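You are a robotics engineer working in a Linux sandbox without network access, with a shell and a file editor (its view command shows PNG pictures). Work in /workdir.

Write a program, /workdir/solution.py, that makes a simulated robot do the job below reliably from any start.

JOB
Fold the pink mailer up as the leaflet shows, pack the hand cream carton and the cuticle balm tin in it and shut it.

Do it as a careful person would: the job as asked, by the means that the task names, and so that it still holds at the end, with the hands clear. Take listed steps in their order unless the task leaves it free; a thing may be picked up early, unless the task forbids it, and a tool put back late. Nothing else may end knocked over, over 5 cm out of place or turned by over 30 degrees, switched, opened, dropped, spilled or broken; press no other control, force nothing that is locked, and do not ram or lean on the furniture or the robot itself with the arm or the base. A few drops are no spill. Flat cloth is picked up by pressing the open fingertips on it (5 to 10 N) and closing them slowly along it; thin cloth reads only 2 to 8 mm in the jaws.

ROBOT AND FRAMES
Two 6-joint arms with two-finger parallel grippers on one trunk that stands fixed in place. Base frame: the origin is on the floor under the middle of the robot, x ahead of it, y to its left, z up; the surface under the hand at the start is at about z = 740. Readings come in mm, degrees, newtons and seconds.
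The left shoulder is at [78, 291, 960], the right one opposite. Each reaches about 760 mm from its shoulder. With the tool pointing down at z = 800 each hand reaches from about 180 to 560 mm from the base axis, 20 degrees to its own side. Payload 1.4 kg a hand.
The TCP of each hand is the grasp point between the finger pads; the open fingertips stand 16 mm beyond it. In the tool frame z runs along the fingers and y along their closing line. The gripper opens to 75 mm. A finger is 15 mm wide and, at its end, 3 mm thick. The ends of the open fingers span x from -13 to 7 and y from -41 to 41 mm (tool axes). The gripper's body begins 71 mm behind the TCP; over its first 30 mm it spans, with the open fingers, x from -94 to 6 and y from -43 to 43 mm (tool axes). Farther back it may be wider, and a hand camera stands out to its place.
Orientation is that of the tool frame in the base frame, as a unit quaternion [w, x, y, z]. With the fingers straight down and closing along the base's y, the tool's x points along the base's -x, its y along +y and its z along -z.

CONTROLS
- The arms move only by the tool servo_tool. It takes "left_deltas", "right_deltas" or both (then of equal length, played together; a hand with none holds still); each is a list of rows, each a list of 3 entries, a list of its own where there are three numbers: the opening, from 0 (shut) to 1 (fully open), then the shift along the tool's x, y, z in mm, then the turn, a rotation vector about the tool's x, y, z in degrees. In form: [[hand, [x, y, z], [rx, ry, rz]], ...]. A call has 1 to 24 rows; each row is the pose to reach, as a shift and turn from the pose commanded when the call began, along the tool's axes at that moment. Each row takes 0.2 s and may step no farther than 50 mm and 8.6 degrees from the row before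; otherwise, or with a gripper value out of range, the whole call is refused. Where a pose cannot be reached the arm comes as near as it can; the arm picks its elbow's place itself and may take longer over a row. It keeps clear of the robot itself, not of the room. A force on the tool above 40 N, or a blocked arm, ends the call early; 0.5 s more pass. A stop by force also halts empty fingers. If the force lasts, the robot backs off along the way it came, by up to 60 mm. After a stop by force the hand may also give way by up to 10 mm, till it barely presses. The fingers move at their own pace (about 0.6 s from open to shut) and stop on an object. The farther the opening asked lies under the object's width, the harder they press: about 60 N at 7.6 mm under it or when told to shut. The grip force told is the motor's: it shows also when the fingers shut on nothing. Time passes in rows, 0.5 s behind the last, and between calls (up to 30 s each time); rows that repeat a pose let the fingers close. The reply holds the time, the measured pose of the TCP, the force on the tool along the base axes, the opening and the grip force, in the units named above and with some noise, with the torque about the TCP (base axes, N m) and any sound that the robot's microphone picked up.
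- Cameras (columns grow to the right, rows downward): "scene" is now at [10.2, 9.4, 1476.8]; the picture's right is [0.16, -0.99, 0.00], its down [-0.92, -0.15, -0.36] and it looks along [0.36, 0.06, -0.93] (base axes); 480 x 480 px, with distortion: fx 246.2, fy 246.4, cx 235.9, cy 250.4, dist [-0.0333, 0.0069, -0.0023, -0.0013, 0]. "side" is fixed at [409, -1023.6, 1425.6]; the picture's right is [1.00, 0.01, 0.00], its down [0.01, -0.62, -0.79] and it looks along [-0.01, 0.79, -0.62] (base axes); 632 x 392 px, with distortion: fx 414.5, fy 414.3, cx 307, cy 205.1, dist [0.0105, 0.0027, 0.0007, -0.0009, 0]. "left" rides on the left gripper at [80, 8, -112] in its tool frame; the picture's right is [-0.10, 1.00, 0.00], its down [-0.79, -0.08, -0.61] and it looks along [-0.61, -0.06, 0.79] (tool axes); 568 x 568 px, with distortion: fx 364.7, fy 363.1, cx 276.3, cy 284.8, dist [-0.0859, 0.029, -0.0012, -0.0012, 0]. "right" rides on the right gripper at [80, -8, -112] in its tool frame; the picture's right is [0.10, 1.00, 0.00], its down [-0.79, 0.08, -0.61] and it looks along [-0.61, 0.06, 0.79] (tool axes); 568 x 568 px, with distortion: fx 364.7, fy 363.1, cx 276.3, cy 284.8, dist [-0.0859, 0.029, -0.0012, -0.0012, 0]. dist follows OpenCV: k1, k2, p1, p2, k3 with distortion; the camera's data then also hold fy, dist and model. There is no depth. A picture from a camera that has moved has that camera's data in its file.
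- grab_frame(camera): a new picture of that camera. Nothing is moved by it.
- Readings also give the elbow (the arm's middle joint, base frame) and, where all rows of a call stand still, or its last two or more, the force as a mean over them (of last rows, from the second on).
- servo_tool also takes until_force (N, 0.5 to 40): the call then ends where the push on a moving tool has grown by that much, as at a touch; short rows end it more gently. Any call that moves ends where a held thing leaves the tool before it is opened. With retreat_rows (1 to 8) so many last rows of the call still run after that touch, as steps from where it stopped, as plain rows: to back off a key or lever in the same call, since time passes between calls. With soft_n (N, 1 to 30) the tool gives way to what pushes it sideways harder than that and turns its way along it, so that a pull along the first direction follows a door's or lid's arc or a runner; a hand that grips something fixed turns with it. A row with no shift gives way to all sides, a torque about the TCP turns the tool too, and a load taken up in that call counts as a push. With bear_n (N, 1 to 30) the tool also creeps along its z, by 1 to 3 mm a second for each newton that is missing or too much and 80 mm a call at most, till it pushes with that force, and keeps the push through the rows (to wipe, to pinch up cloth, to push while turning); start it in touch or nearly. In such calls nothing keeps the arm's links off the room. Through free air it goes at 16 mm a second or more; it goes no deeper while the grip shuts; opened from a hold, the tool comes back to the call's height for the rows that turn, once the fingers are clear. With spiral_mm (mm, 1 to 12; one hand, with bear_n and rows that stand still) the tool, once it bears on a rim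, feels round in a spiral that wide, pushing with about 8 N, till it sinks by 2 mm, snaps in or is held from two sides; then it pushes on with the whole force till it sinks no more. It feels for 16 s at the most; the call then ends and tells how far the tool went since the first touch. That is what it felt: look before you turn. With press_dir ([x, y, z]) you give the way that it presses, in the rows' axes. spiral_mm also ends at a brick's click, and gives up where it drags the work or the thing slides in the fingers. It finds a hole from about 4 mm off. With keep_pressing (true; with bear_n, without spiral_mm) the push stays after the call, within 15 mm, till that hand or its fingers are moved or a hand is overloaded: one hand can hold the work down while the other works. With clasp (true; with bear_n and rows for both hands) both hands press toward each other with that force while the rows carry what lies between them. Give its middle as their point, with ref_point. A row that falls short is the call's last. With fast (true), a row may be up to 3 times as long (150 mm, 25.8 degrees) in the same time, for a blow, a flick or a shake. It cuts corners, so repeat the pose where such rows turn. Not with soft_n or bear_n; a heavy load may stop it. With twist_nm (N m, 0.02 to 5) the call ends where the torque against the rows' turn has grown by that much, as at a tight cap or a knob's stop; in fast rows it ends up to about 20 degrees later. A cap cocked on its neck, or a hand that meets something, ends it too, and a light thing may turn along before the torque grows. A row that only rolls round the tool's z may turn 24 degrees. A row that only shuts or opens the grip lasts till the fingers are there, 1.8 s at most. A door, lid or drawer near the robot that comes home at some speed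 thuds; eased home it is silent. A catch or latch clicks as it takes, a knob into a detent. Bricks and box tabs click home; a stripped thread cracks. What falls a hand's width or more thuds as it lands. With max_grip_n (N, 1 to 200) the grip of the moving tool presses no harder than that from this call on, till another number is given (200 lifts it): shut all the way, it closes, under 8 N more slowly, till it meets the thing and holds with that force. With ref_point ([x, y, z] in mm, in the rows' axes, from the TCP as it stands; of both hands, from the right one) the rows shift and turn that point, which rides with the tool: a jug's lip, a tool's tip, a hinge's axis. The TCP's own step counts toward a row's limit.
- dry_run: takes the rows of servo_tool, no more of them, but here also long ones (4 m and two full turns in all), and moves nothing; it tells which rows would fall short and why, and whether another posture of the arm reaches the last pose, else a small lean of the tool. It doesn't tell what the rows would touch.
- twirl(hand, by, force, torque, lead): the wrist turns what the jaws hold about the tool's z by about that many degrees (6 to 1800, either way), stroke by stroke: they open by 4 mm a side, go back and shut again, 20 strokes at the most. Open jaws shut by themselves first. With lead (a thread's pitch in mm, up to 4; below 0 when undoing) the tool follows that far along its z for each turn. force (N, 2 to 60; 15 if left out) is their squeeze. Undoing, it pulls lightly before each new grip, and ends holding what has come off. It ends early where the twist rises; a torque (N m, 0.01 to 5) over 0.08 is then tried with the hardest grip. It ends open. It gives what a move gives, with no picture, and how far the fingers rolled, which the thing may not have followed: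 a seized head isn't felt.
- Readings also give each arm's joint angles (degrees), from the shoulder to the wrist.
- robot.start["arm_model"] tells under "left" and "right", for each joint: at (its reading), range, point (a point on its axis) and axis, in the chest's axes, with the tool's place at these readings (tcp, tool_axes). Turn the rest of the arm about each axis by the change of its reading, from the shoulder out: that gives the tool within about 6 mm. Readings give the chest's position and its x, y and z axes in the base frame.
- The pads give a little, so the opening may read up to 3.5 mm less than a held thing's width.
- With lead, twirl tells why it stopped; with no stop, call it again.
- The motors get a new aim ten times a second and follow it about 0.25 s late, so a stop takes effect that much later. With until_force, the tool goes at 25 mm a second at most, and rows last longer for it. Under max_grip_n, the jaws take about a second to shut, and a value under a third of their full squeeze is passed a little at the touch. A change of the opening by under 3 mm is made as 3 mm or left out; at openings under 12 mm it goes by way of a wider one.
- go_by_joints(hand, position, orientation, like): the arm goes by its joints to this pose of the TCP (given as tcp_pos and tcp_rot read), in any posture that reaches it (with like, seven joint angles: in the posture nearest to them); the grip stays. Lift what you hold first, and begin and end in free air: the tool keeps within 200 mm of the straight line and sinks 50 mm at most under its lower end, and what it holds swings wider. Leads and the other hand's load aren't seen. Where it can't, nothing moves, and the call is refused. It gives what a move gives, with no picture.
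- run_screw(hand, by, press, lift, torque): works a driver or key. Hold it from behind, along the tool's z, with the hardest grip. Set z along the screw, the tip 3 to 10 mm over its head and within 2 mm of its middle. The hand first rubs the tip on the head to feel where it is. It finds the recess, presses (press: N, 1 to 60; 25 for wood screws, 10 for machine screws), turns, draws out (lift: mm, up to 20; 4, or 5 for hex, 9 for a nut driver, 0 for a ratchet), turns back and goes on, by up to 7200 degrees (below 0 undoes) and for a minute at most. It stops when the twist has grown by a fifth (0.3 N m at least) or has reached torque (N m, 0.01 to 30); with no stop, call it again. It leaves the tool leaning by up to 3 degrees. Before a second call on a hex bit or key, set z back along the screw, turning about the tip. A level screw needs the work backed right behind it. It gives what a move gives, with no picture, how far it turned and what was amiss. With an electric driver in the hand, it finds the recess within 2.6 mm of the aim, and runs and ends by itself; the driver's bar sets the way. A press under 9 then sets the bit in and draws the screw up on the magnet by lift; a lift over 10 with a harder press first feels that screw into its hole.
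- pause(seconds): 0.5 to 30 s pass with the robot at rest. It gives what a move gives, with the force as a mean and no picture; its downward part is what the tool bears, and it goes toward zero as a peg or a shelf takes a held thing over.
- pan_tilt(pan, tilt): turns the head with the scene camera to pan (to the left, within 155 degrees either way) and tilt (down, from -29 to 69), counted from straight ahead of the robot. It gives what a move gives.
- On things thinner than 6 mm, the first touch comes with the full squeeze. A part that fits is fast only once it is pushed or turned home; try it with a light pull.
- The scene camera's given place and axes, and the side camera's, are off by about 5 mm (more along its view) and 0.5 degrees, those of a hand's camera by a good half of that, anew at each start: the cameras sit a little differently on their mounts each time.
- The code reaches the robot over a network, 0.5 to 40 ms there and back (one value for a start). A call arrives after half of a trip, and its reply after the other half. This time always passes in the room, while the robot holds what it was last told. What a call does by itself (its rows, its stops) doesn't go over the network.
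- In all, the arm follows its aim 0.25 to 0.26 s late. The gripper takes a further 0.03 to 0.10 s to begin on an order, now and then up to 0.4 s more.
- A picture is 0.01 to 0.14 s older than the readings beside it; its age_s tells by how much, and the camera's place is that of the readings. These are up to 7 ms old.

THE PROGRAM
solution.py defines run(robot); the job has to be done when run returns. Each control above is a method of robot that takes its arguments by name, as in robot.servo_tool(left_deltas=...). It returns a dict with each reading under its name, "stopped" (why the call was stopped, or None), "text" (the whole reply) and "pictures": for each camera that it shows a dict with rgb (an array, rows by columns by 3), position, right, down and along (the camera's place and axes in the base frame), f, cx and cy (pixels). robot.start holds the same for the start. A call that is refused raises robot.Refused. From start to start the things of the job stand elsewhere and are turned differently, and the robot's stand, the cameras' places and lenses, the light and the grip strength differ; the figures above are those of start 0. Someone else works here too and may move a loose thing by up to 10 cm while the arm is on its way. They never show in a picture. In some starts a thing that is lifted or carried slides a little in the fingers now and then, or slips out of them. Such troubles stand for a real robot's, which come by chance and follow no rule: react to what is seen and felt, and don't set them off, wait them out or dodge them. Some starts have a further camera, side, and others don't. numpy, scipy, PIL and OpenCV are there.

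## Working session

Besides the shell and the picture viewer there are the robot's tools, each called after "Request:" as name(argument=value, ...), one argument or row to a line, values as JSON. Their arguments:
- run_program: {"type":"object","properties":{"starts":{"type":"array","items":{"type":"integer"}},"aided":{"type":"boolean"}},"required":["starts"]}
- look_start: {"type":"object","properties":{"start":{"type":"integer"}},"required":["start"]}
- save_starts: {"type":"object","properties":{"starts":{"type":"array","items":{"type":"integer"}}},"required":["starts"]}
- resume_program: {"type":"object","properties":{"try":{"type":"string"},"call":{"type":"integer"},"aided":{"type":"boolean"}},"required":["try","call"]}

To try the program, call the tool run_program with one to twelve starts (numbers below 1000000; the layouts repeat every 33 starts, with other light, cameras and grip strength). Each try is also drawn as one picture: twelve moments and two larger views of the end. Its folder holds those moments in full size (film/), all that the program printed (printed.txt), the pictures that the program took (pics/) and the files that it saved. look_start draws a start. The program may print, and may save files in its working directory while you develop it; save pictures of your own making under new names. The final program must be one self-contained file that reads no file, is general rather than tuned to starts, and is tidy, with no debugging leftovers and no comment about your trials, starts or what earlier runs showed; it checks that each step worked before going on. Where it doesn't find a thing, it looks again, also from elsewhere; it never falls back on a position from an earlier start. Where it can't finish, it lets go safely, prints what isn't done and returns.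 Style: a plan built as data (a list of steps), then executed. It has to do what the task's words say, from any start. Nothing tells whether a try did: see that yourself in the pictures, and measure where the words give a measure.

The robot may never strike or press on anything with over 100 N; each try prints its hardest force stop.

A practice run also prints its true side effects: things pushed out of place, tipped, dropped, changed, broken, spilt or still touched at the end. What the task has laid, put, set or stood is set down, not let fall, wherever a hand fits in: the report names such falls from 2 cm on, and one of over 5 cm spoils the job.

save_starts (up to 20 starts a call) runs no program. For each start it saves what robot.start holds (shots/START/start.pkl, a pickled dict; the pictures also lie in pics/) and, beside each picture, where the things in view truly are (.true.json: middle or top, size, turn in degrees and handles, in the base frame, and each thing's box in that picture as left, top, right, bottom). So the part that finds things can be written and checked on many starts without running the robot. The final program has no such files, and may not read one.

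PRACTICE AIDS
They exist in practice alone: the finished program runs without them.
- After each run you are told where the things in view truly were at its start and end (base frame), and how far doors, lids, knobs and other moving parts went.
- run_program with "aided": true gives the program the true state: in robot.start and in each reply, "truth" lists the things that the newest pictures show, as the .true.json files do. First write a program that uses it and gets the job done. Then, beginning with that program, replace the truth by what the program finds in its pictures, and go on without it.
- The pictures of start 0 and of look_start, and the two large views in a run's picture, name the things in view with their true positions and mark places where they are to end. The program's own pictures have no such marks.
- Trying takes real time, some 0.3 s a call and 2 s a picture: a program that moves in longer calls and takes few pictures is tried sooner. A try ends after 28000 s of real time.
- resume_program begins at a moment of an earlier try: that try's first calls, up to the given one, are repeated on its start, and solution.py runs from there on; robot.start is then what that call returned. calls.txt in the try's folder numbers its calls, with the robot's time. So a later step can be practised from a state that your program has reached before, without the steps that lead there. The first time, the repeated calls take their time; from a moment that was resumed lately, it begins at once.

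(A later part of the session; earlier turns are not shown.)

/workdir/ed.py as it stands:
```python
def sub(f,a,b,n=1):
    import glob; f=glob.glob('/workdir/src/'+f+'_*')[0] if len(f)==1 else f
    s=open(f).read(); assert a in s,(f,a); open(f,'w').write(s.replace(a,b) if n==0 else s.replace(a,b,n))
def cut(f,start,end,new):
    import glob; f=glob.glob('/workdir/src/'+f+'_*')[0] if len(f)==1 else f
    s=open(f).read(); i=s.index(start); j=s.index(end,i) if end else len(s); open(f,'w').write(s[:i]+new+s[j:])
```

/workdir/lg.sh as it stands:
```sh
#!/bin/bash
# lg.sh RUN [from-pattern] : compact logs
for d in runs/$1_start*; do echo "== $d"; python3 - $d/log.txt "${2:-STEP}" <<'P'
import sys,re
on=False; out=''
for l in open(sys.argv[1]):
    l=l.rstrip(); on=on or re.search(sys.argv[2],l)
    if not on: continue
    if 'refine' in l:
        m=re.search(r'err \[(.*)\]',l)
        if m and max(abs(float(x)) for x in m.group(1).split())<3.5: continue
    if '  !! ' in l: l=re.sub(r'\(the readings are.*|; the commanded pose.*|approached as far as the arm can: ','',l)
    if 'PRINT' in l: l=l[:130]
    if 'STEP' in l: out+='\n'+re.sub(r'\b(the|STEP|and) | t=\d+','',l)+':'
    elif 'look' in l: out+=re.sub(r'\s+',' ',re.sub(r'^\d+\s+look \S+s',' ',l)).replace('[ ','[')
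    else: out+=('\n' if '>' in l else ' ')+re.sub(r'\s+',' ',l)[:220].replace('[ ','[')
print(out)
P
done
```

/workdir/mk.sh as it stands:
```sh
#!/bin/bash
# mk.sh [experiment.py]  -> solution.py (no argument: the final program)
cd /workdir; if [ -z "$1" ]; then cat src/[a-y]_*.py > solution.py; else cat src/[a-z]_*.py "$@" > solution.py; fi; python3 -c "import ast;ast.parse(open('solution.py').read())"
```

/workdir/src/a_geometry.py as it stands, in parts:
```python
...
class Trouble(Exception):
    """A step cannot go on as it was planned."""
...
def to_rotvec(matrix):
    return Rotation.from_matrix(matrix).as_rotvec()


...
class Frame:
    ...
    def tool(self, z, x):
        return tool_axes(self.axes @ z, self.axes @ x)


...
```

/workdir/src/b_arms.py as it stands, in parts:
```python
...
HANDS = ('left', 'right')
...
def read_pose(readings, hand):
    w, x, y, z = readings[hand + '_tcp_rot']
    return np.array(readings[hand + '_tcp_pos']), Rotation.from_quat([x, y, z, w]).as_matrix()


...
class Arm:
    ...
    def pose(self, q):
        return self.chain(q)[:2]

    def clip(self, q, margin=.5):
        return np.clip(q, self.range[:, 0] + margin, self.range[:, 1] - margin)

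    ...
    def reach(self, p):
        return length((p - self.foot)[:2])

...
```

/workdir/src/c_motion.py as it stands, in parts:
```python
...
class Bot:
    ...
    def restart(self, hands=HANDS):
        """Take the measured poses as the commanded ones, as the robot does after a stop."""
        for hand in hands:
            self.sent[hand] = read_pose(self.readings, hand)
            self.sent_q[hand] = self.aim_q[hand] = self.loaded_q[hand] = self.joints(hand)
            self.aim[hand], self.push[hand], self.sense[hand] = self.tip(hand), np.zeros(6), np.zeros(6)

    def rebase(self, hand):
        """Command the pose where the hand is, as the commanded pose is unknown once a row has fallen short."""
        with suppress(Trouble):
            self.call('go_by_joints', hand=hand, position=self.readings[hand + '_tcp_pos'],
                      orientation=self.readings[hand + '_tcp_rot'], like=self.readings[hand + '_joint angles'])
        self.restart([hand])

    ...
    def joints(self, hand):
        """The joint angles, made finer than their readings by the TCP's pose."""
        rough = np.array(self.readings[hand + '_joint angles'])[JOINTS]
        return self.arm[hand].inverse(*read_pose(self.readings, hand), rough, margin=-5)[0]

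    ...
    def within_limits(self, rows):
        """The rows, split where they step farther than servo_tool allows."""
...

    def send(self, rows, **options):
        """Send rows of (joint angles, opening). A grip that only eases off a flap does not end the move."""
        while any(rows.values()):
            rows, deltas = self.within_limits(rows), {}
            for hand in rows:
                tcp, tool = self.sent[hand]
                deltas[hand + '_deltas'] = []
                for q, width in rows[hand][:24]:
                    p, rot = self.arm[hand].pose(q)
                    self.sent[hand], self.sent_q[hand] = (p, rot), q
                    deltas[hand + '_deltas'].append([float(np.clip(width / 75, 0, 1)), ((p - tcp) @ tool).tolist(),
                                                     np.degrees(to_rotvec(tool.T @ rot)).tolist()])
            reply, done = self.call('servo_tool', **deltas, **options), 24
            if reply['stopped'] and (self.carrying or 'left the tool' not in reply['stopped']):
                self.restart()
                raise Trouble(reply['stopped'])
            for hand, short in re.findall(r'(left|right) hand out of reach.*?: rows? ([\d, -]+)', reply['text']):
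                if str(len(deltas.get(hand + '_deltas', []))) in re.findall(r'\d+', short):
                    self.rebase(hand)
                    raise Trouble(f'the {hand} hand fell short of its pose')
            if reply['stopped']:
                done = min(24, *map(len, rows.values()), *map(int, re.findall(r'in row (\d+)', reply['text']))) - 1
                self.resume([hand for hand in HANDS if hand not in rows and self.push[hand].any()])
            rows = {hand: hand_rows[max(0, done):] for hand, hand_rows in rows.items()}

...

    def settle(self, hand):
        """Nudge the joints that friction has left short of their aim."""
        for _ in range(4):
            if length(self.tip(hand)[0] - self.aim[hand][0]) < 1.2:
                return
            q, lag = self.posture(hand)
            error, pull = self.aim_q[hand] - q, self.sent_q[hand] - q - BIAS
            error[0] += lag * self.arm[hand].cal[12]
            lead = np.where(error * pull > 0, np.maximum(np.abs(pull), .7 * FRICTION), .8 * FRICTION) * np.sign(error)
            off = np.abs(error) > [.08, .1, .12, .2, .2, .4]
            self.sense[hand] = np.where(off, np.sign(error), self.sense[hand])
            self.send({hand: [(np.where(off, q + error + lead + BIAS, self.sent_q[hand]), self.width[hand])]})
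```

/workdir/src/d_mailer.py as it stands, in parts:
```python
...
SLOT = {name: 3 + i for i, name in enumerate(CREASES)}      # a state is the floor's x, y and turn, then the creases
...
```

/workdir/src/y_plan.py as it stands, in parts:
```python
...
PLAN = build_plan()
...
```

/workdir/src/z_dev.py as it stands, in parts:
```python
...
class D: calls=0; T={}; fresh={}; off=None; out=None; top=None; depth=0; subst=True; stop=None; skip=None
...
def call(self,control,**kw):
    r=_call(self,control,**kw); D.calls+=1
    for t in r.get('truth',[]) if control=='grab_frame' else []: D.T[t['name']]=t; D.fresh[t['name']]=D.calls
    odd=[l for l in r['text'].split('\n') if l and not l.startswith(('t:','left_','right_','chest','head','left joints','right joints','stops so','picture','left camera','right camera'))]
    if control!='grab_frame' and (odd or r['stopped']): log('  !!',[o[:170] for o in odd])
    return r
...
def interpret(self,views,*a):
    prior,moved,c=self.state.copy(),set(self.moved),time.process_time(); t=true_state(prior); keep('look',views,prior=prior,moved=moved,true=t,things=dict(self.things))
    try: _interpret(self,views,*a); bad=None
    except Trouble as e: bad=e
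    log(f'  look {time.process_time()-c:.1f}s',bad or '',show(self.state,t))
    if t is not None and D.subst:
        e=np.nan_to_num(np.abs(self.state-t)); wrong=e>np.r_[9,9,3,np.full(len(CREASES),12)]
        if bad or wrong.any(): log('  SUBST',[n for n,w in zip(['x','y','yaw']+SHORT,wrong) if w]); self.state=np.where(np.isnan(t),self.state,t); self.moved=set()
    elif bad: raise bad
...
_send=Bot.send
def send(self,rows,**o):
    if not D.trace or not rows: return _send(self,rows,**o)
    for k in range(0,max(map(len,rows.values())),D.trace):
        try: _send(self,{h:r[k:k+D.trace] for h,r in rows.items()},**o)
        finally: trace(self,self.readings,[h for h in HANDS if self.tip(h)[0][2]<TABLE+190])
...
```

```bash
cd /workdir && cat ed.py && python3 - <<'E'
exec(open('ed.py').read())
cut('c','    def send(self, rows','    def settle(','''    def deltas(self, hand, rows):
        """The rows as servo_tool takes them."""
        (tcp, tool), deltas = self.sent[hand], []
        for q, width in rows:
            self.sent[hand], self.sent_q[hand] = self.arm[hand].pose(q), q
            deltas.append([float(np.clip(width / 75, 0, 1)), ((self.sent[hand][0] - tcp) @ tool).tolist(),
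                           np.degrees(to_rotvec(tool.T @ self.sent[hand][1])).tolist()])
        return deltas

    def send(self, rows, stops=3, **options):
        """Send rows of (joint angles, opening). A few stops that are part of the work do not end the move: those
        where a grip eases off a flap, and those where a hand that is to bear on something gets no farther."""
        while any(rows.values()):
            rows = self.within_limits(rows)
            deltas = {hand + '_deltas': self.deltas(hand, rows[hand][:24]) for hand in rows}
            reply, done = self.call('servo_tool', **deltas, **options), min(24, *map(len, rows.values()))
            stop = reply['stopped'] or ''
            eased = 'left the tool' in stop
            bearing_on = 'blocked' in stop and any(hand in stop and self.push[hand].any() for hand in HANDS)
            if stop and (self.carrying or not stops or not (eased or bearing_on)):
                self.restart()
                raise Trouble(stop)
            for hand, short in re.findall(r'(left|right) hand out of reach.*?: rows? ([\\d, -]+)', reply['text']):
                if hand in rows and str(done) in re.findall(r'\\d+', short):
                    self.rebase(hand)
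                    raise Trouble(f'the {hand} hand fell short of its pose')
            if stop:
                done, stops = min([done, *map(int, re.findall(r'in row (\\d+)', reply['text']))]) - eased, stops - 1
            rows = {hand: hand_rows[done:] for hand, hand_rows in rows.items()}
            if stop:
                self.resume([hand for hand in HANDS if not rows.get(hand) and self.push[hand].any()], stops)

    def resume(self, holding, stops):
        """After a stop, which slackens both hands, make those that hold the box bear down again, a little less."""
        rows = {hand: [(q, self.width[hand]) for q in np.linspace(self.joints(hand), self.sent_q[hand], 8)[1:-1]]
                for hand in holding}
        for hand in HANDS:
            self.sent[hand], self.sent_q[hand] = read_pose(self.readings, hand), self.joints(hand)
        self.send(rows, stops)

''')
E
sed -i 's/def send(self,rows,\*\*o):/def send(self,rows,*a,**o):/; s/return _send(self,rows,\*\*o)/return _send(self,rows,*a,**o)/; s/for h,r in rows.items()},\*\*o)/for h,r in rows.items()},*a,**o)/' src/z_dev.py; grep -n "_send" src/z_dev.py
cat > e1.py <<'E'
D.stop='pack'
PLAN[:]=[s._replace(tries=2) if s.name.startswith('roll') else s for s in PLAN]
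E
./mk.sh e1.py; grep -n "stopped" runs/069_start28/printed.txt | head -3
```

```text
def sub(f,a,b,n=1):
    import glob; f=glob.glob('/workdir/src/'+f+'_*')[0] if len(f)==1 else f
    s=open(f).read(); assert a in s,(f,a); open(f,'w').write(s.replace(a,b) if n==0 else s.replace(a,b,n))
def cut(f,start,end,new):
    import glob; f=glob.glob('/workdir/src/'+f+'_*')[0] if len(f)==1 else f
    s=open(f).read(); i=s.index(start); j=s.index(end,i) if end else len(s); open(f,'w').write(s[:i]+new+s[j:])
111:_send=Bot.send
113:    if not D.trace or not rows: return _send(self,rows,*a,**o)
115:        try: _send(self,{h:r[k:k+D.trace] for h,r in rows.items()},*a,**o)
1:roll the left side in: stopped in row 2 (right hand): the arm was blocked (hand on something outside); the commanded pose is now the measured one
```

Request:
resume_program(
  try="runs/067_start28",
  call=379,
  aided=true,
)

```text
start 28: the program ran to its end; ended at 886 s after 56 calls; force stops 0; side effects: none; picture: runs/072_start28/film.png
truly, at the start (base frame, mm): pink mailer middle [454.0, 17.0, 741.0], turned -60.0 degrees; hand cream carton middle [680.0, 358.0, 750.0], turned -60.0 degrees; pink mailer inside top [458.0, 19.0, 743.0], turned -60.0 degrees; cuticle balm tin middle [566.0, -309.0, 749.0], turned -163.0 degrees; pink mailer front wall middle [378.0, -27.0, 741.0], turned to 0.0 degrees (shut 90.0, open 0.0); pink mailer right front ear middle [437.0, -126.0, 741.0], turned to -0.0 degrees (shut 90.0, open 0.0); pink mailer left front ear middle [322.0, 73.0, 741.0], turned to -0.0 degrees (shut 90.0, open 0.0); pink mailer right outer wall middle [517.0, -91.0, 741.0], turned to -0.0 degrees (shut 90.0, open 0.0); pink mailer right wall top middle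 [534.0, -121.0, 741.0], turned to 0.0 degrees (shut 90.0, open 0.0); pink mailer left outer wall middle [392.0, 125.0, 741.0], turned to -0.0 degrees (shut 90.0, open 0.0); pink mailer left inner wall middle [357.0, 185.0, 741.0], turned to 0.0 degrees (shut 90.0, open 0.0); pink mailer right inner wall middle [551.0, -151.0, 741.0], turned to 0.0 degrees (shut 90.0, open 0.0); pink mailer left wall top middle [374.0, 156.0, 741.0], turned to 0.0 degrees (shut 90.0, open 0.0); pink mailer back wall middle [530.0, 61.0, 741.0], turned to -0.0 degrees (shut 90.0, open 0.0); pink mailer right back ear middle [587.0, -39.0, 741.0], turned to 0.0 degrees (shut 90.0, open 0.0); pink mailer left back ear middle [472.0, 160.0, 741.0], turned to 0.0 degrees (shut 90.0, open 0.0)
truly, at the end (base frame, mm): pink mailer middle [444.0, 8.0, 741.0], turned -93.0 degrees; hand cream carton middle [364.0, 397.0, 750.0], turned 19.0 degrees; pink mailer inside top [448.0, 8.0, 743.0], turned -93.0 degrees; cuticle balm tin middle [386.0, -385.0, 749.0], turned -180.0 degrees; pink mailer right lid wing middle [498.0, -100.0, 860.0], turned to 0.1 degrees (shut 90.0, open 0.0); pink mailer right wall top middle [440.0, -82.0, 805.0], turned to 80.0 degrees (shut 90.0, open 0.0); pink mailer left lid wing middle [507.0, 111.0, 860.0], turned to 0.3 degrees (shut 90.0, open 0.0); pink mailer right front ear middle [408.0, -80.0, 772.0], turned to 89.5 degrees (shut 90.0, open 0.0); pink mailer right outer wall middle [440.0, -85.0, 773.0], turned to 89.6 degrees (shut 90.0, open 0.0); pink mailer right inner wall middle [440.0, -78.0, 775.0], turned to 99.3 degrees (shut 90.0, open 0.0); pink mailer left wall top middle [448.0, 98.0, 805.0], turned to 90.3 degrees (shut 90.0, open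 0.0); pink mailer right back ear middle [472.0, -83.0, 772.0], turned to 89.5 degrees (shut 90.0, open 0.0); pink mailer left front ear middle [416.0, 100.0, 772.0], turned to 89.5 degrees (shut 90.0, open 0.0); pink mailer left outer wall middle [448.0, 102.0, 773.0], turned to 89.6 degrees (shut 90.0, open 0.0); pink mailer left inner wall middle [448.0, 95.0, 773.0], turned to 89.0 degrees (shut 90.0, open 0.0); pink mailer tuck flap middle [493.0, 6.0, 940.0], turned to 24.1 degrees (shut 90.0, open 0.0)
truly, parts that move: pink mailer front wall turns from 90 (shut) to 0 (open) degrees: 0 at the start, 0 to 89.1 on the way, 89.1 at the end; pink mailer right front ear turns from 90 (shut) to 0 (open) degrees: -0 at the start, -0 to 90.1 on the way, 89.5 at the end; pink mailer left front ear turns from 90 (shut) to 0 (open) degrees: -0 at the start, -0 to 90.8 on the way, 89.5 at the end; pink mailer right outer wall turns from 90 (shut) to 0 (open) degrees: -0 at the start, -0 to 90.4 on the way, 89.6 at the end; pink mailer right wall top turns from 90 (shut) to 0 (open) degrees: 0 at the start, -0.4 to 81.1 on the way, 80 at the end; pink mailer left outer wall turns from 90 (shut) to 0 (open) degrees: -0 at the start, -0 to 90.5 on the way, 89.6 at the end; pink mailer left inner wall turns from 90 (shut) to 0 (open) degrees: 0 at the start, 0 to 130.9 on the way, 89 at the end; pink mailer right inner wall turns from 90 (shut) to 0 (open) degrees: 0 at the start, 0 to 138.4 on the way, 99.3 at the end
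```

```bash
cd /workdir && ./lg.sh 072
```

```text
== runs/072_start28

379 roll left side in: 396 !! ['stopped in row 1 (left hand): the held thing left the tool 403 !! ['heard: click, click', 'stopped in row 7 (left hand): the arm was blocked (hand on something outside) [428.6 12.4 264.3] err[-0.7 0.4 0.1] front~88 back~88 tuck=24 LFE=90 LBE=90 LO=90 LT=90(-19) LI=89(+11) RFE=87 RBE~93 RO=45 RI=22 410 SUBST ['LT']
410 roll right side in: 426 !! ['stopped in row 4 (right hand): the held thing left the tool 428 !! ['heard: click, click', 'stopped in row 7 (right hand): the arm was blocked [429.5 2.4 266.3] err[-1.4 -0.7 0.4] front~89 back~89 tuck=24 LFE=90 LBE~90 LO=90 LT=90 LI=89 RFE=90(-3) RBE=90(+3) RO=90 RT=80(-6) RI=99(+18) 435 SUBST ['RI'] 435 HALT
```

```bash
cd /workdir && tail -3 runs/072_start28/calls.txt && ls runs/072_start28
python3 - <<'E'
exec(open('ed.py').read())
sub('src/z_dev.py',"        e=np.nan_to_num(np.abs(self.state-t)); wrong=","""        e=np.nan_to_num(self.state-t)
        for h in HANDS: e[SLOT[h+' inner']]+=e[SLOT[h+' top']]; e[SLOT[h+' top']]=0
        e=np.abs(e); wrong=""")
E
cat > e1.py <<'E'
D.stop='fold the left wing'
PLAN[:]=[s._replace(tries=2) if s.name.startswith('pack') else s for s in PLAN]
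E
./mk.sh e1.py
```

```text
433 886.3 s grab_frame
434 886.4 s grab_frame
435 886.4 s grab_frame
calls.txt
film
film.png
k0381_refine.pkl
k0410_look.pkl
k0412_refine.pkl
k0435_look.pkl
log.txt
pics
printed.txt
s0379_781.0_372.2_-214.5.gz
s0410_838.5_377.5_-232.3.gz
s0435_886.3_367.8_-215.7.gz
solution.py
```

View /workdir/runs/072_start28/film.png

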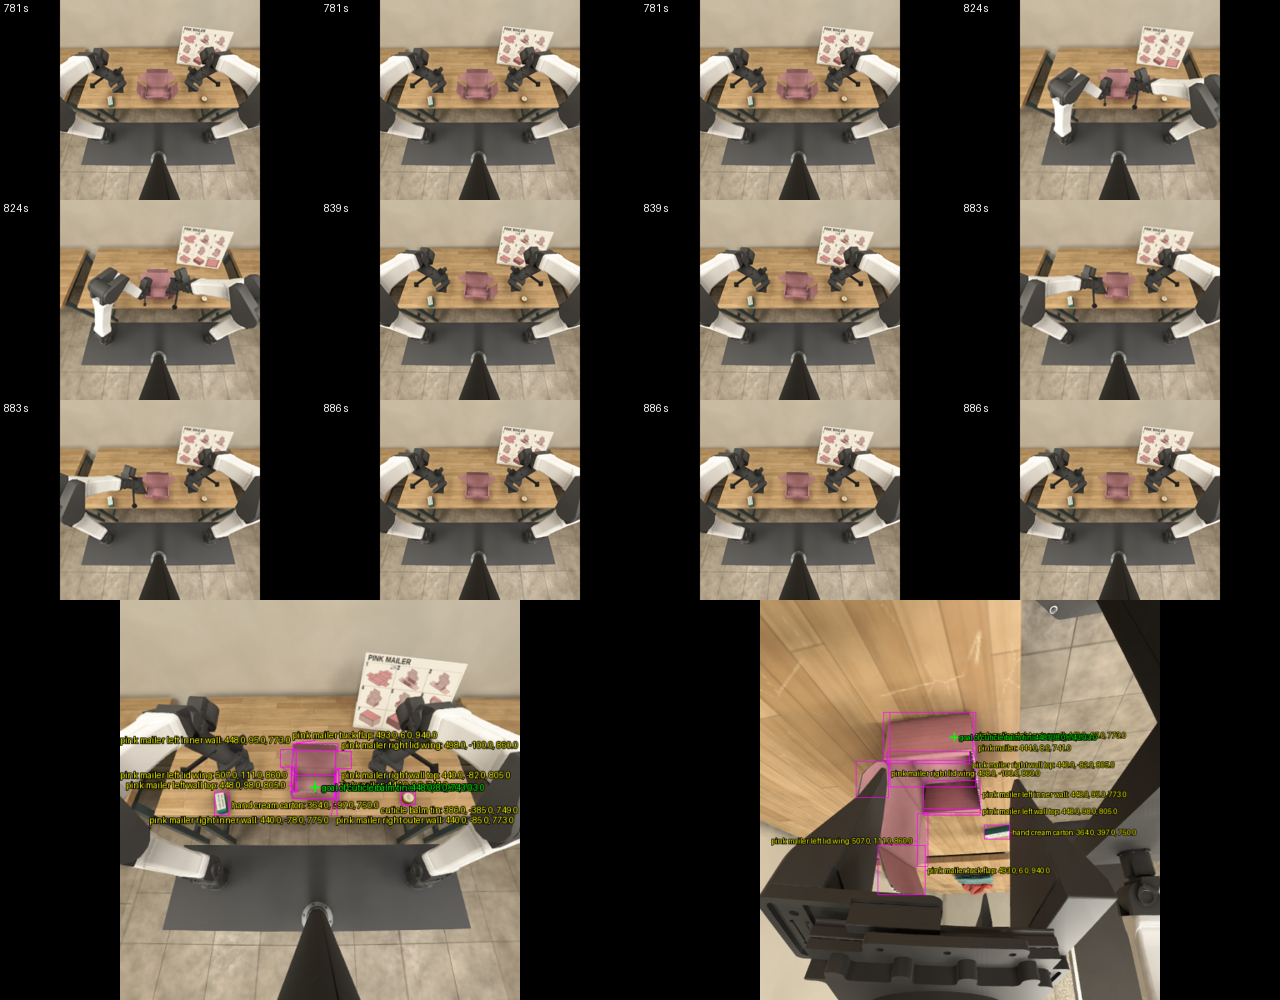

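Request:
resume_program(
  try="runs/072_start28",
  call=435,
  aided=true,
)

```text
start 28: the program ran to its end; ended at 935 s after 35 calls; force stops 0; side effects: none; picture: runs/073_start28/film.png
truly, at the start (base frame, mm): pink mailer middle [454.0, 17.0, 741.0], turned -60.0 degrees; hand cream carton middle [680.0, 358.0, 750.0], turned -60.0 degrees; pink mailer inside top [458.0, 19.0, 743.0], turned -60.0 degrees; cuticle balm tin middle [566.0, -309.0, 749.0], turned -163.0 degrees; pink mailer front wall middle [378.0, -27.0, 741.0], turned to 0.0 degrees (shut 90.0, open 0.0); pink mailer right front ear middle [437.0, -126.0, 741.0], turned to -0.0 degrees (shut 90.0, open 0.0); pink mailer left front ear middle [322.0, 73.0, 741.0], turned to -0.0 degrees (shut 90.0, open 0.0); pink mailer right outer wall middle [517.0, -91.0, 741.0], turned to -0.0 degrees (shut 90.0, open 0.0); pink mailer right wall top middle [534.0, -121.0, 741.0], turned to 0.0 degrees (shut 90.0, open 0.0); pink mailer left outer wall middle [392.0, 125.0, 741.0], turned to -0.0 degrees (shut 90.0, open 0.0); pink mailer left inner wall middle [357.0, 185.0, 741.0], turned to 0.0 degrees (shut 90.0, open 0.0); pink mailer right inner wall middle [551.0, -151.0, 741.0], turned to 0.0 degrees (shut 90.0, open 0.0); pink mailer left wall top middle [374.0, 156.0, 741.0], turned to 0.0 degrees (shut 90.0, open 0.0); pink mailer back wall middle [530.0, 61.0, 741.0], turned to -0.0 degrees (shut 90.0, open 0.0); pink mailer right back ear middle [587.0, -39.0, 741.0], turned to 0.0 degrees (shut 90.0, open 0.0); pink mailer left back ear middle [472.0, 160.0, 741.0], turned to 0.0 degrees (shut 90.0, open 0.0)
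truly, at the end (base frame, mm): pink mailer middle [439.0, 9.0, 741.0], turned -92.0 degrees; hand cream carton middle [433.0, 44.0, 753.0], turned -2.0 degrees; pink mailer inside top [443.0, 9.0, 743.0], turned -92.0 degrees; cuticle balm tin middle [386.0, -385.0, 749.0], turned -180.0 degrees
truly, parts that move: pink mailer front wall turns from 90 (shut) to 0 (open) degrees: 0 at the start, 0 to 89.2 on the way, 89.2 at the end; pink mailer right front ear turns from 90 (shut) to 0 (open) degrees: -0 at the start, -0 to 90.1 on the way, 89.5 at the end; pink mailer left front ear turns from 90 (shut) to 0 (open) degrees: -0 at the start, -0 to 90.8 on the way, 89.5 at the end; pink mailer right outer wall turns from 90 (shut) to 0 (open) degrees: -0 at the start, -0 to 90.4 on the way, 89.6 at the end; pink mailer right wall top turns from 90 (shut) to 0 (open) degrees: 0 at the start, -0.4 to 81.1 on the way, 80 at the end; pink mailer left outer wall turns from 90 (shut) to 0 (open) degrees: -0 at the start, -0 to 90.5 on the way, 89.6 at the end; pink mailer left inner wall turns from 90 (shut) to 0 (open) degrees: 0 at the start, 0 to 130.9 on the way, 89 at the end; pink mailer right inner wall turns from 90 (shut) to 0 (open) degrees: 0 at the start, 0 to 138.4 on the way, 99.3 at the end
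pack the hand cream carton: the hand cream carton has been moved
Stopped: could not pack the hand cream carton. Not done: pack the hand cream carton; pack the cuticle balm tin; fold the left wing; fold the right wing; fold the tuck flap; shut the lid.
```

```bash
cd /workdir && ./lg.sh 073
```

```text
== runs/073_start28

435 pack hand cream carton: 437 thing carton [356. 393. 16.4] 0.77 err [1.4 0.6 -1.9] 437 PRINT pack the hand cream carton: the hand cream carton has been moved [429.5 2.4 266.3] err[-1.4 -0.7 0.4] front~89 back~89 tuck~25 LFE=90 LBE=90 LO=90 LT=90 LI=89 RFE=90 RBE=90 RO=90 RT=80 RI=99
444 pack hand cream carton: 446 thing carton [363. 394. 16.4] 0.82 err [8.4 1.6 -1.9] 465 thing carton [457.1 57.5 447.6] 0.18 err [38.1 19. 450.4] [424.5 3.5 267.3] err[-1.1 -0.8 0.3] front=89 back=89 tuck=24 LFE=90 LBE=90 LO=90 LT=90 LI=89 RFE=90 RBE=90 RO=90 RT=80 RI=99 469 PRINT Stopped: could not pack the hand cream carton. Not done: pack the hand cream carton; pack the cuticle balm tin; fold the 470 END
```

```bash
cd /workdir && ls runs/073_start28/pics | head -30; cat mont.py; cat lib.py; sed -n 1,110p src/e_vision.py
```

```text
490_scene.json
490_scene.png
492_left.json
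492_left.png
497_left.json
497_left.png
498_right.json
498_right.png
499_scene.json
499_scene.png
501_left.json
501_left.png
520_left.json
520_left.png
522_left.json
522_left.png
523_right.json
523_right.png
524_scene.json
524_scene.png
import sys,glob
from PIL import Image,ImageDraw
# mont.py dir pattern cols scale x0 y0 x1 y1 [first last]
d,pat,cols,sc=sys.argv[1],sys.argv[2],int(sys.argv[3]),float(sys.argv[4]); box=tuple(map(int,sys.argv[5:9])) if len(sys.argv)>8 and sys.argv[7]!='0' else None
fs=[f for f in sorted(glob.glob(f'runs/{d}/pics/*{pat}.png')) if '/000_' not in f]
if len(sys.argv)>9: fs=[fs[int(i)] for i in sys.argv[9].split(',')] if ',' in sys.argv[9] else eval('fs['+sys.argv[9]+']')
ims=[Image.open(f).crop(box) if box else Image.open(f) for f in fs]; ims=[i.resize((int(i.width*sc),int(i.height*sc)),Image.LANCZOS) for i in ims]
w=max(i.width for i in ims);h=max(i.height for i in ims); W=Image.new('RGB',(w*cols,h*((len(ims)+cols-1)//cols)))
for k,(i,f) in enumerate(zip(ims,fs)): ImageDraw.Draw(i).text((3,3),f.split('/')[-1][:-4],fill=(0,255,255)); W.paste(i,(k%cols*w,k//cols*h))
W.save('v.png'); print(W.size,len(fs))
import glob,json,pickle,time,sys,os
from PIL import Image,ImageDraw
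for _f in sorted(glob.glob('/workdir/src/[a-y]_*.py')): exec(compile(open(_f).read(),_f,'exec'))
np.set_printoptions(precision=1,suppress=True,linewidth=170)
def truth(s):
    T={}
    for f in glob.glob(f'/workdir/shots/{s}/pics/*.true.json'):
        for t in json.load(open(f))['things']: T[t['name']]=t
    return T
def start(s): return pickle.load(open(f'/workdir/shots/{s}/start.pkl','rb'))
def true_pose(s): m=truth(s)['pink mailer']; return np.array([*m['centre'][:2],m['yaw']])
def sheet(ims,cols,path='v.png'):
    ims=[Image.fromarray(np.uint8(np.clip(i,0,255))) if isinstance(i,np.ndarray) else i for i in ims]; w=max(i.width for i in ims); h=max(i.height for i in ims)
    S=Image.new('RGB',(w*cols,h*((len(ims)+cols-1)//cols)))
    for k,i in enumerate(ims): S.paste(i,(k%cols*w,k//cols*h))
    S.save(path)
def kept(path):
    k=pickle.load(open(path,'rb')); V=[]
    for p,place,slack in k['views']: p=dict(p); p['rgb']=cv2.imdecode(p['rgb'],1); v=View(p,place,slack); v.picture=p; V.append(v)
    k['views']=V; return k
# ========================================================================================================= vision

CELL, MAP_CORNER, MAP_SIZE = 4.0, np.array([0.0, -900.0]), (250, 450)     # a map of the table; its rows run along x
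HAND_SLACK, SCENE_SLACK = np.r_[.7, .7, .7, 1, 1, 1], np.r_[1, 1, 1, .5, .5, .5]


def to_cells(p):
    return ((np.asarray(p)[..., :2] - MAP_CORNER) / CELL)[..., ::-1]


def map_points(z=TABLE):
    x, y = np.indices(MAP_SIZE) * CELL + MAP_CORNER[:, None, None]
    return np.stack([x, y, np.full(MAP_SIZE, z)], -1)


def sample(image, pixels, outside=np.nan):
    x, y = np.float32(pixels[..., 0]), np.float32(pixels[..., 1])
    return cv2.remap(image, x, y, cv2.INTER_LINEAR, borderValue=(outside,) * 4)


def nudged(place, by):
    return place[0] + by[:3], from_rotvec(by[3:] / LEVER) @ place[1]


class View:
    """A picture and its camera's place, which may be off by about `slack`."""

    def __init__(self, picture, place, slack):
        self.place, self.slack = place, np.array(slack, float)
        self.focal = np.array([picture['f'], picture.get('fy', picture['f'])])
        self.centre, self.dist = np.array([picture['cx'], picture['cy']]), np.array(picture.get('dist', [0.0] * 5))
        self.rgb = cv2.GaussianBlur(np.float32(picture['rgb']), (0, 0), .8)
        red, green, blue = np.moveaxis(self.rgb, -1, 0)
        self.light = (red + green + blue) / 3
        self.lit = self.light > .45 * np.percentile(self.light, 85)      # the hands are dark
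        pink = (red + blue - 2 * green) / (3 * self.light + 150)
        self.pink = np.float32((pink - np.clip(np.percentile(pink[self.lit], 15) + .005, -.04, .005)) / .1)
        self.card = np.float32(np.where(self.pink > .5, 1, np.where(self.lit, -1, 0)))
        warmth, verdure = np.log((red + 20) / (blue + 20)), np.log((green + 20) / (red + 20))
        wood = (self.card < 0) & (warmth > np.percentile(warmth[self.card < 0], 93) - .2)
        cool = np.median(warmth[wood]) - warmth
        self.wood = np.float32((self.card < 0) & (np.abs(cool) < .18) & (self.light > .7 * np.median(self.light[wood])))
        self.pale, self.gold = np.clip(cool / .12 - 1, 0, 1) * (self.pink < .5), np.clip(-cool / .15 - 1, 0, 1)
        self.teal = np.clip((verdure - np.median(verdure[wood]) - .23) / .08, 0, 1)

    def project(self, points, place=None):
        at, look = place or self.place
        seen = (points - at) @ look
        x, y = (seen[..., i] / np.maximum(seen[..., 2], 1e-3) for i in (0, 1))
        k1, k2, p1, p2, k3 = self.dist
        r2 = np.minimum(x * x + y * y, 3.0)
        gain = 1 + r2 * (k1 + r2 * (k2 + r2 * k3))
        return self.centre + self.focal * np.stack([x * gain + 2 * p1 * x * y + p2 * (r2 + 2 * x * x),
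                                                    y * gain + 2 * p2 * x * y + p1 * (r2 + 2 * y * y)], -1)

    def rays(self, pixels, place=None):
        matrix = np.array([[self.focal[0], 0, self.centre[0]], [0, self.focal[1], self.centre[1]], [0, 0, 1]])
        flat = cv2.undistortPoints(np.reshape(pixels, (-1, 1, 2)).astype(float), matrix, self.dist).reshape(-1, 2)
        return np.c_[flat, np.ones(len(flat))] @ (place or self.place)[1].T

    def shadow(self, points):
        """The places on the table that these points hide."""
        at = self.place[0]
        return at + (points - at) * ((TABLE - at[2]) / np.minimum(points[:, 2:] - at[2], -20))

    def from_above(self, image, z=TABLE):
        return sample(image, self.project(map_points(z)), 0)


def outline_map(view, state):
    """The cells of the table's map that the mailer covers in this view."""
    covered = np.zeros(MAP_SIZE, np.float32)
    for corners in panel_corners(state):
        cv2.fillPoly(covered, [np.int32(to_cells(view.shadow(corners)) * 8)], 1, shift=3)
    return covered


def search_mailer(view, state, turns):
    """The pose, anywhere on the table and turned by one of `turns`, that covers the pink in the view best."""
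    seen = view.from_above(view.card)
    for tried in (turns, (-3, 0, 3), (-1.5, 0, 1.5)):
        found = []
        for by in tried:
            turned = np.r_[state[:2], state[2] + by, state[3:]]
            covered = outline_map(view, turned)
            x, y, w, h = cv2.boundingRect(np.uint8(covered))
            scores = cv2.matchTemplate(np.pad(seen, 30), covered[y:y + h, x:x + w], cv2.TM_CCORR)
            _, score, _, (column, row) = cv2.minMaxLoc(scores)
            turned[:2] += CELL * np.array([row - 30 - y, column - 30 - x])
            found.append((score / covered.sum(), score, turned))
        share, _, state = max(found, key=lambda f: f[1])
    return state, share


Rim = namedtuple('Rim', 'points index normal kind pixels weight', defaults=(None, None))
OUTLINE, CUT, SHADE = range(3)      # an edge shows against the table, as a line of bare card, or as a change of shade


def visible_rim(state, view, place, chosen=RIM):
    """The points of the panels' edges that a view should show."""
    frames, index, (at, look) = panel_frames(state), chosen[:, 4].astype(int), place
    points, normal = np.c_[chosen[:, :2], np.full(len(chosen), CARD / 2)], np.c_[chosen[:, 2:4], np.zeros(len(chosen))]
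    where = placed(frames, points, index)
    pixels, depth = view.project(where, place), (where - at) @ look[:, 2]
    along, out, up = (view.project(placed(frames, points + d, index), place) - pixels
                      for d in (np.cross(UP, normal), normal, UP * CARD))
    scale = np.linalg.norm(along, axis=1)
    across = np.c_[along[:, 1], -along[:, 0]] / (scale[:, None] + 1e-9)
    across *= np.sign((out * across).sum(1))[:, None]
    band = (up * across).sum(1)
```

```bash
cd /workdir && python3 mont.py 073_start28 "" 3 0.7 0 0 0 0 1,5,6,7,8,9; sed -n 110,232p src/e_vision.py
```

```text
(1191, 794) 6
    band = (up * across).sum(1)
    facing = np.sign(((at - where) * (placed(frames, points + UP, index) - where)).sum(1))
    size = np.array(view.light.shape[::-1])
    keep = (depth > 30) & ((pixels > 4) & (pixels < size - 4)).all(1) & (scale * depth / view.focal[0] > .3)
    points, index, across, band, facing, cut, where, pixels, depth = (
        a[keep] for a in (points, index, across, band, facing, chosen[:, 5] > 0, where, pixels, depth))
    if not keep.any():
        return Rim(points, index, across, index)
    rays = np.vstack([where - at] + [view.rays(pixels + across * k, place) for k in (2.5, 6)])
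    before, *beside = first_hit(frames, at, rays, np.tile(index, 3)).reshape(3, -1)
    behind = np.minimum(*beside)
    kind = np.where(np.isinf(behind), OUTLINE, np.where(cut & (-band * facing > .7), CUT, SHADE))
    points[:, 2] += np.where(kind == CUT, 0, np.where(cut, facing, np.sign(band))) * CARD / 2
    keep = (before > 1 - 1 / depth) & (behind > depth + 8)
    return Rim(points[keep], index[keep], across[keep], kind[keep])


def match_rim(state, view, place, reach, chosen=RIM):
    """The visible rim, with the edges that the picture has within `reach` pixels of it."""
    rim = visible_rim(state, view, place, chosen)
    if not len(rim.index):
        return rim._replace(pixels=rim.normal, weight=np.zeros(0))
    pixels = view.project(placed(panel_frames(state), rim.points, rim.index), place)
    steps = np.arange(-reach - 3, reach + 3.1, .5)
    lines = pixels[:, None] + rim.normal[:, None] * steps[None, :, None]
    pink, light, card = (sample(image, lines) for image in (view.pink, view.light, view.card))
    outline = (pink[:, 3:-9] - pink[:, 9:-3]) / .35 * (light[:, 9:-3] > .4 * light[:, 3:-9])
    flanks = np.minimum(pink[:, :-12], pink[:, 12:])
    cut = (flanks - pink[:, 6:-6]) / .12 * (flanks > .5)
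    shade = np.abs(light[:, 3:-9] - light[:, 9:-3]) / (2 * light[:, 6:-6] + 1) / .025 * (flanks > .5)
    strength = np.nan_to_num(np.choose(rim.kind[:, None], [outline, cut, shade]))
    steps, rows = steps[6:-6], np.arange(len(pixels))
    best = np.clip((strength * (1 - .4 * (steps / reach) ** 2)).argmax(1), 1, len(steps) - 2)
    low, peak, high = (strength[rows, best + k] for k in (-1, 0, 1))
    offset = steps[best] + .5 * np.clip(.5 * (low - high) / np.minimum(low - 2 * peak + high, -1e-6), -1, 1)
    hidden = (np.abs(np.nan_to_num(card[:, reach * 2:-reach * 2])) < .5).mean(1) > .4
    weight = np.where(peak > 1, np.array([1, .7, .25])[rim.kind], np.where(hidden, np.nan, 0))
    return rim._replace(pixels=pixels + rim.normal * offset[:, None], weight=weight)


Fit = namedtuple('Fit', 'state places information matched share')


def fit_mailer(state, slack, views, reaches=(14, 9, 5, 3, 3)):
    """Move the mailer (each of its numbers by about `slack`) and the cameras till its edges lie on the pictures'."""
    size = len(state)
    first, slack = np.r_[state, np.zeros(6 * len(views))], np.concatenate([slack] + [view.slack for view in views])
    now, free = first.copy(), np.flatnonzero(slack)

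    def places(y):
        return [nudged(view.place, by) for view, by in zip(views, y[size:].reshape(-1, 6))]

    def misses(y, rims):
        frames = panel_frames(y)
        return np.concatenate([((view.project(placed(frames, rim.points, rim.index), place) - rim.pixels)
                                * rim.normal).sum(1) for view, place, rim in zip(views, places(y), rims)])

    for reach in reaches:
        rims = [match_rim(now, view, place, max(2, round(reach * view.focal[0] / 365)))
                for view, place in zip(views, places(now))]
        miss, found = misses(now, rims), np.concatenate([rim.weight for rim in rims])
        jac = np.array([(misses(now + .01 * np.eye(len(now))[k], rims) - miss) / .01 for k in free]).T
        step = np.zeros(len(free))
        for _ in range(5):
            weight = np.nan_to_num(found) / (1 + ((miss + jac @ step) * 5 / reach) ** 2) / (reach / 2) ** 2
            information = jac.T @ (jac * weight[:, None])
            step = -np.linalg.solve(information + np.diag(slack[free] ** -2),
                                    jac.T @ (weight * miss) + (now - first)[free] / slack[free] ** 2)
        now[free] += step
    good = (found > 0) & (np.abs(miss + jac @ step) < 1.5)
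    return Fit(now[:size], places(now), information, int(good.sum()), good.sum() / max(1, np.isfinite(found).sum()))


def carried_by(name):
    """The indices of a panel and of all that hang on it."""
    return [list(PANELS).index(name)] + [i for n, p in PANELS.items() if p.parent == name for i in carried_by(n)]


def search_crease(state, views, name, angles):
    """Of these angles of a crease, the one that the views bear out best, with a slight liking for the expected one."""
    chosen, scores = RIM[np.isin(RIM[:, 4], carried_by(name))], []
    seen = [view.from_above(view.card) for view in views]
    for angle in angles:
        tried, score = changed(state, {name: angle}), -abs(angle - state[SLOT[name]]) / 30
        for view, card in zip(views, seen):
            rim = match_rim(tried, view, view.place, 3, chosen)
            score += np.nansum(np.where(rim.weight == 0, -.3, rim.weight)) + (outline_map(view, tried) * card).sum() / 8
        scores.append(score)
    return angles[int(np.argmax(scores))]


Sighting = namedtuple('Sighting', 'hand posture mount camera information')


def calibrate_arms(arms, sightings, first):
    """Fit both arms' calibrations to sightings of the blank, which lies near the pose `first`; gives its pose."""
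    size, pose = len(CAL_MEAN), first.copy()
    for sweep in range(5):
        normal, blank = np.diag(np.r_[CAL_SIGMA, CAL_SIGMA, 5, 5, .8] ** -2), frame_at(pose)
        right = -normal @ np.concatenate([arms[hand].cal - CAL_MEAN for hand in HANDS] + [pose - first])
        for seen in sightings:
            (at, look), change = arms[seen.hand].camera(*seen.posture, seen.mount)
            seen_at, seen_look = blank.point(*seen.camera[0]), blank.axes @ seen.camera[1]
            error = np.r_[at - seen_at, LEVER * to_rotvec(look @ seen_look.T)]
            jac, start = np.zeros((6, len(right))), HANDS.index(seen.hand) * size
            jac[:, start:start + size] = change
            jac[:2, -3:-1] = -np.eye(2)
            jac[:, -1] = -np.radians(np.r_[np.cross(UP, seen_at - blank.origin), 0, 0, LEVER])
            wobble = change[:, :6] * [.1, .05, .05, .1, .15, .15]
            spread = np.linalg.inv(seen.information + 1e-3 * np.eye(6)) + wobble @ wobble.T + .1 * np.eye(6)
            weight = np.linalg.inv(spread)
            weight /= 1 + (error @ weight @ error / 20 if sweep > 1 else 0)
            normal += jac.T @ weight @ jac
            right -= jac.T @ weight @ error
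        step = np.linalg.solve(normal, right)
        for i, hand in enumerate(HANDS):
            arms[hand].cal = arms[hand].cal + step[i * size:(i + 1) * size]
        pose += step[-3:]
    return pose
```

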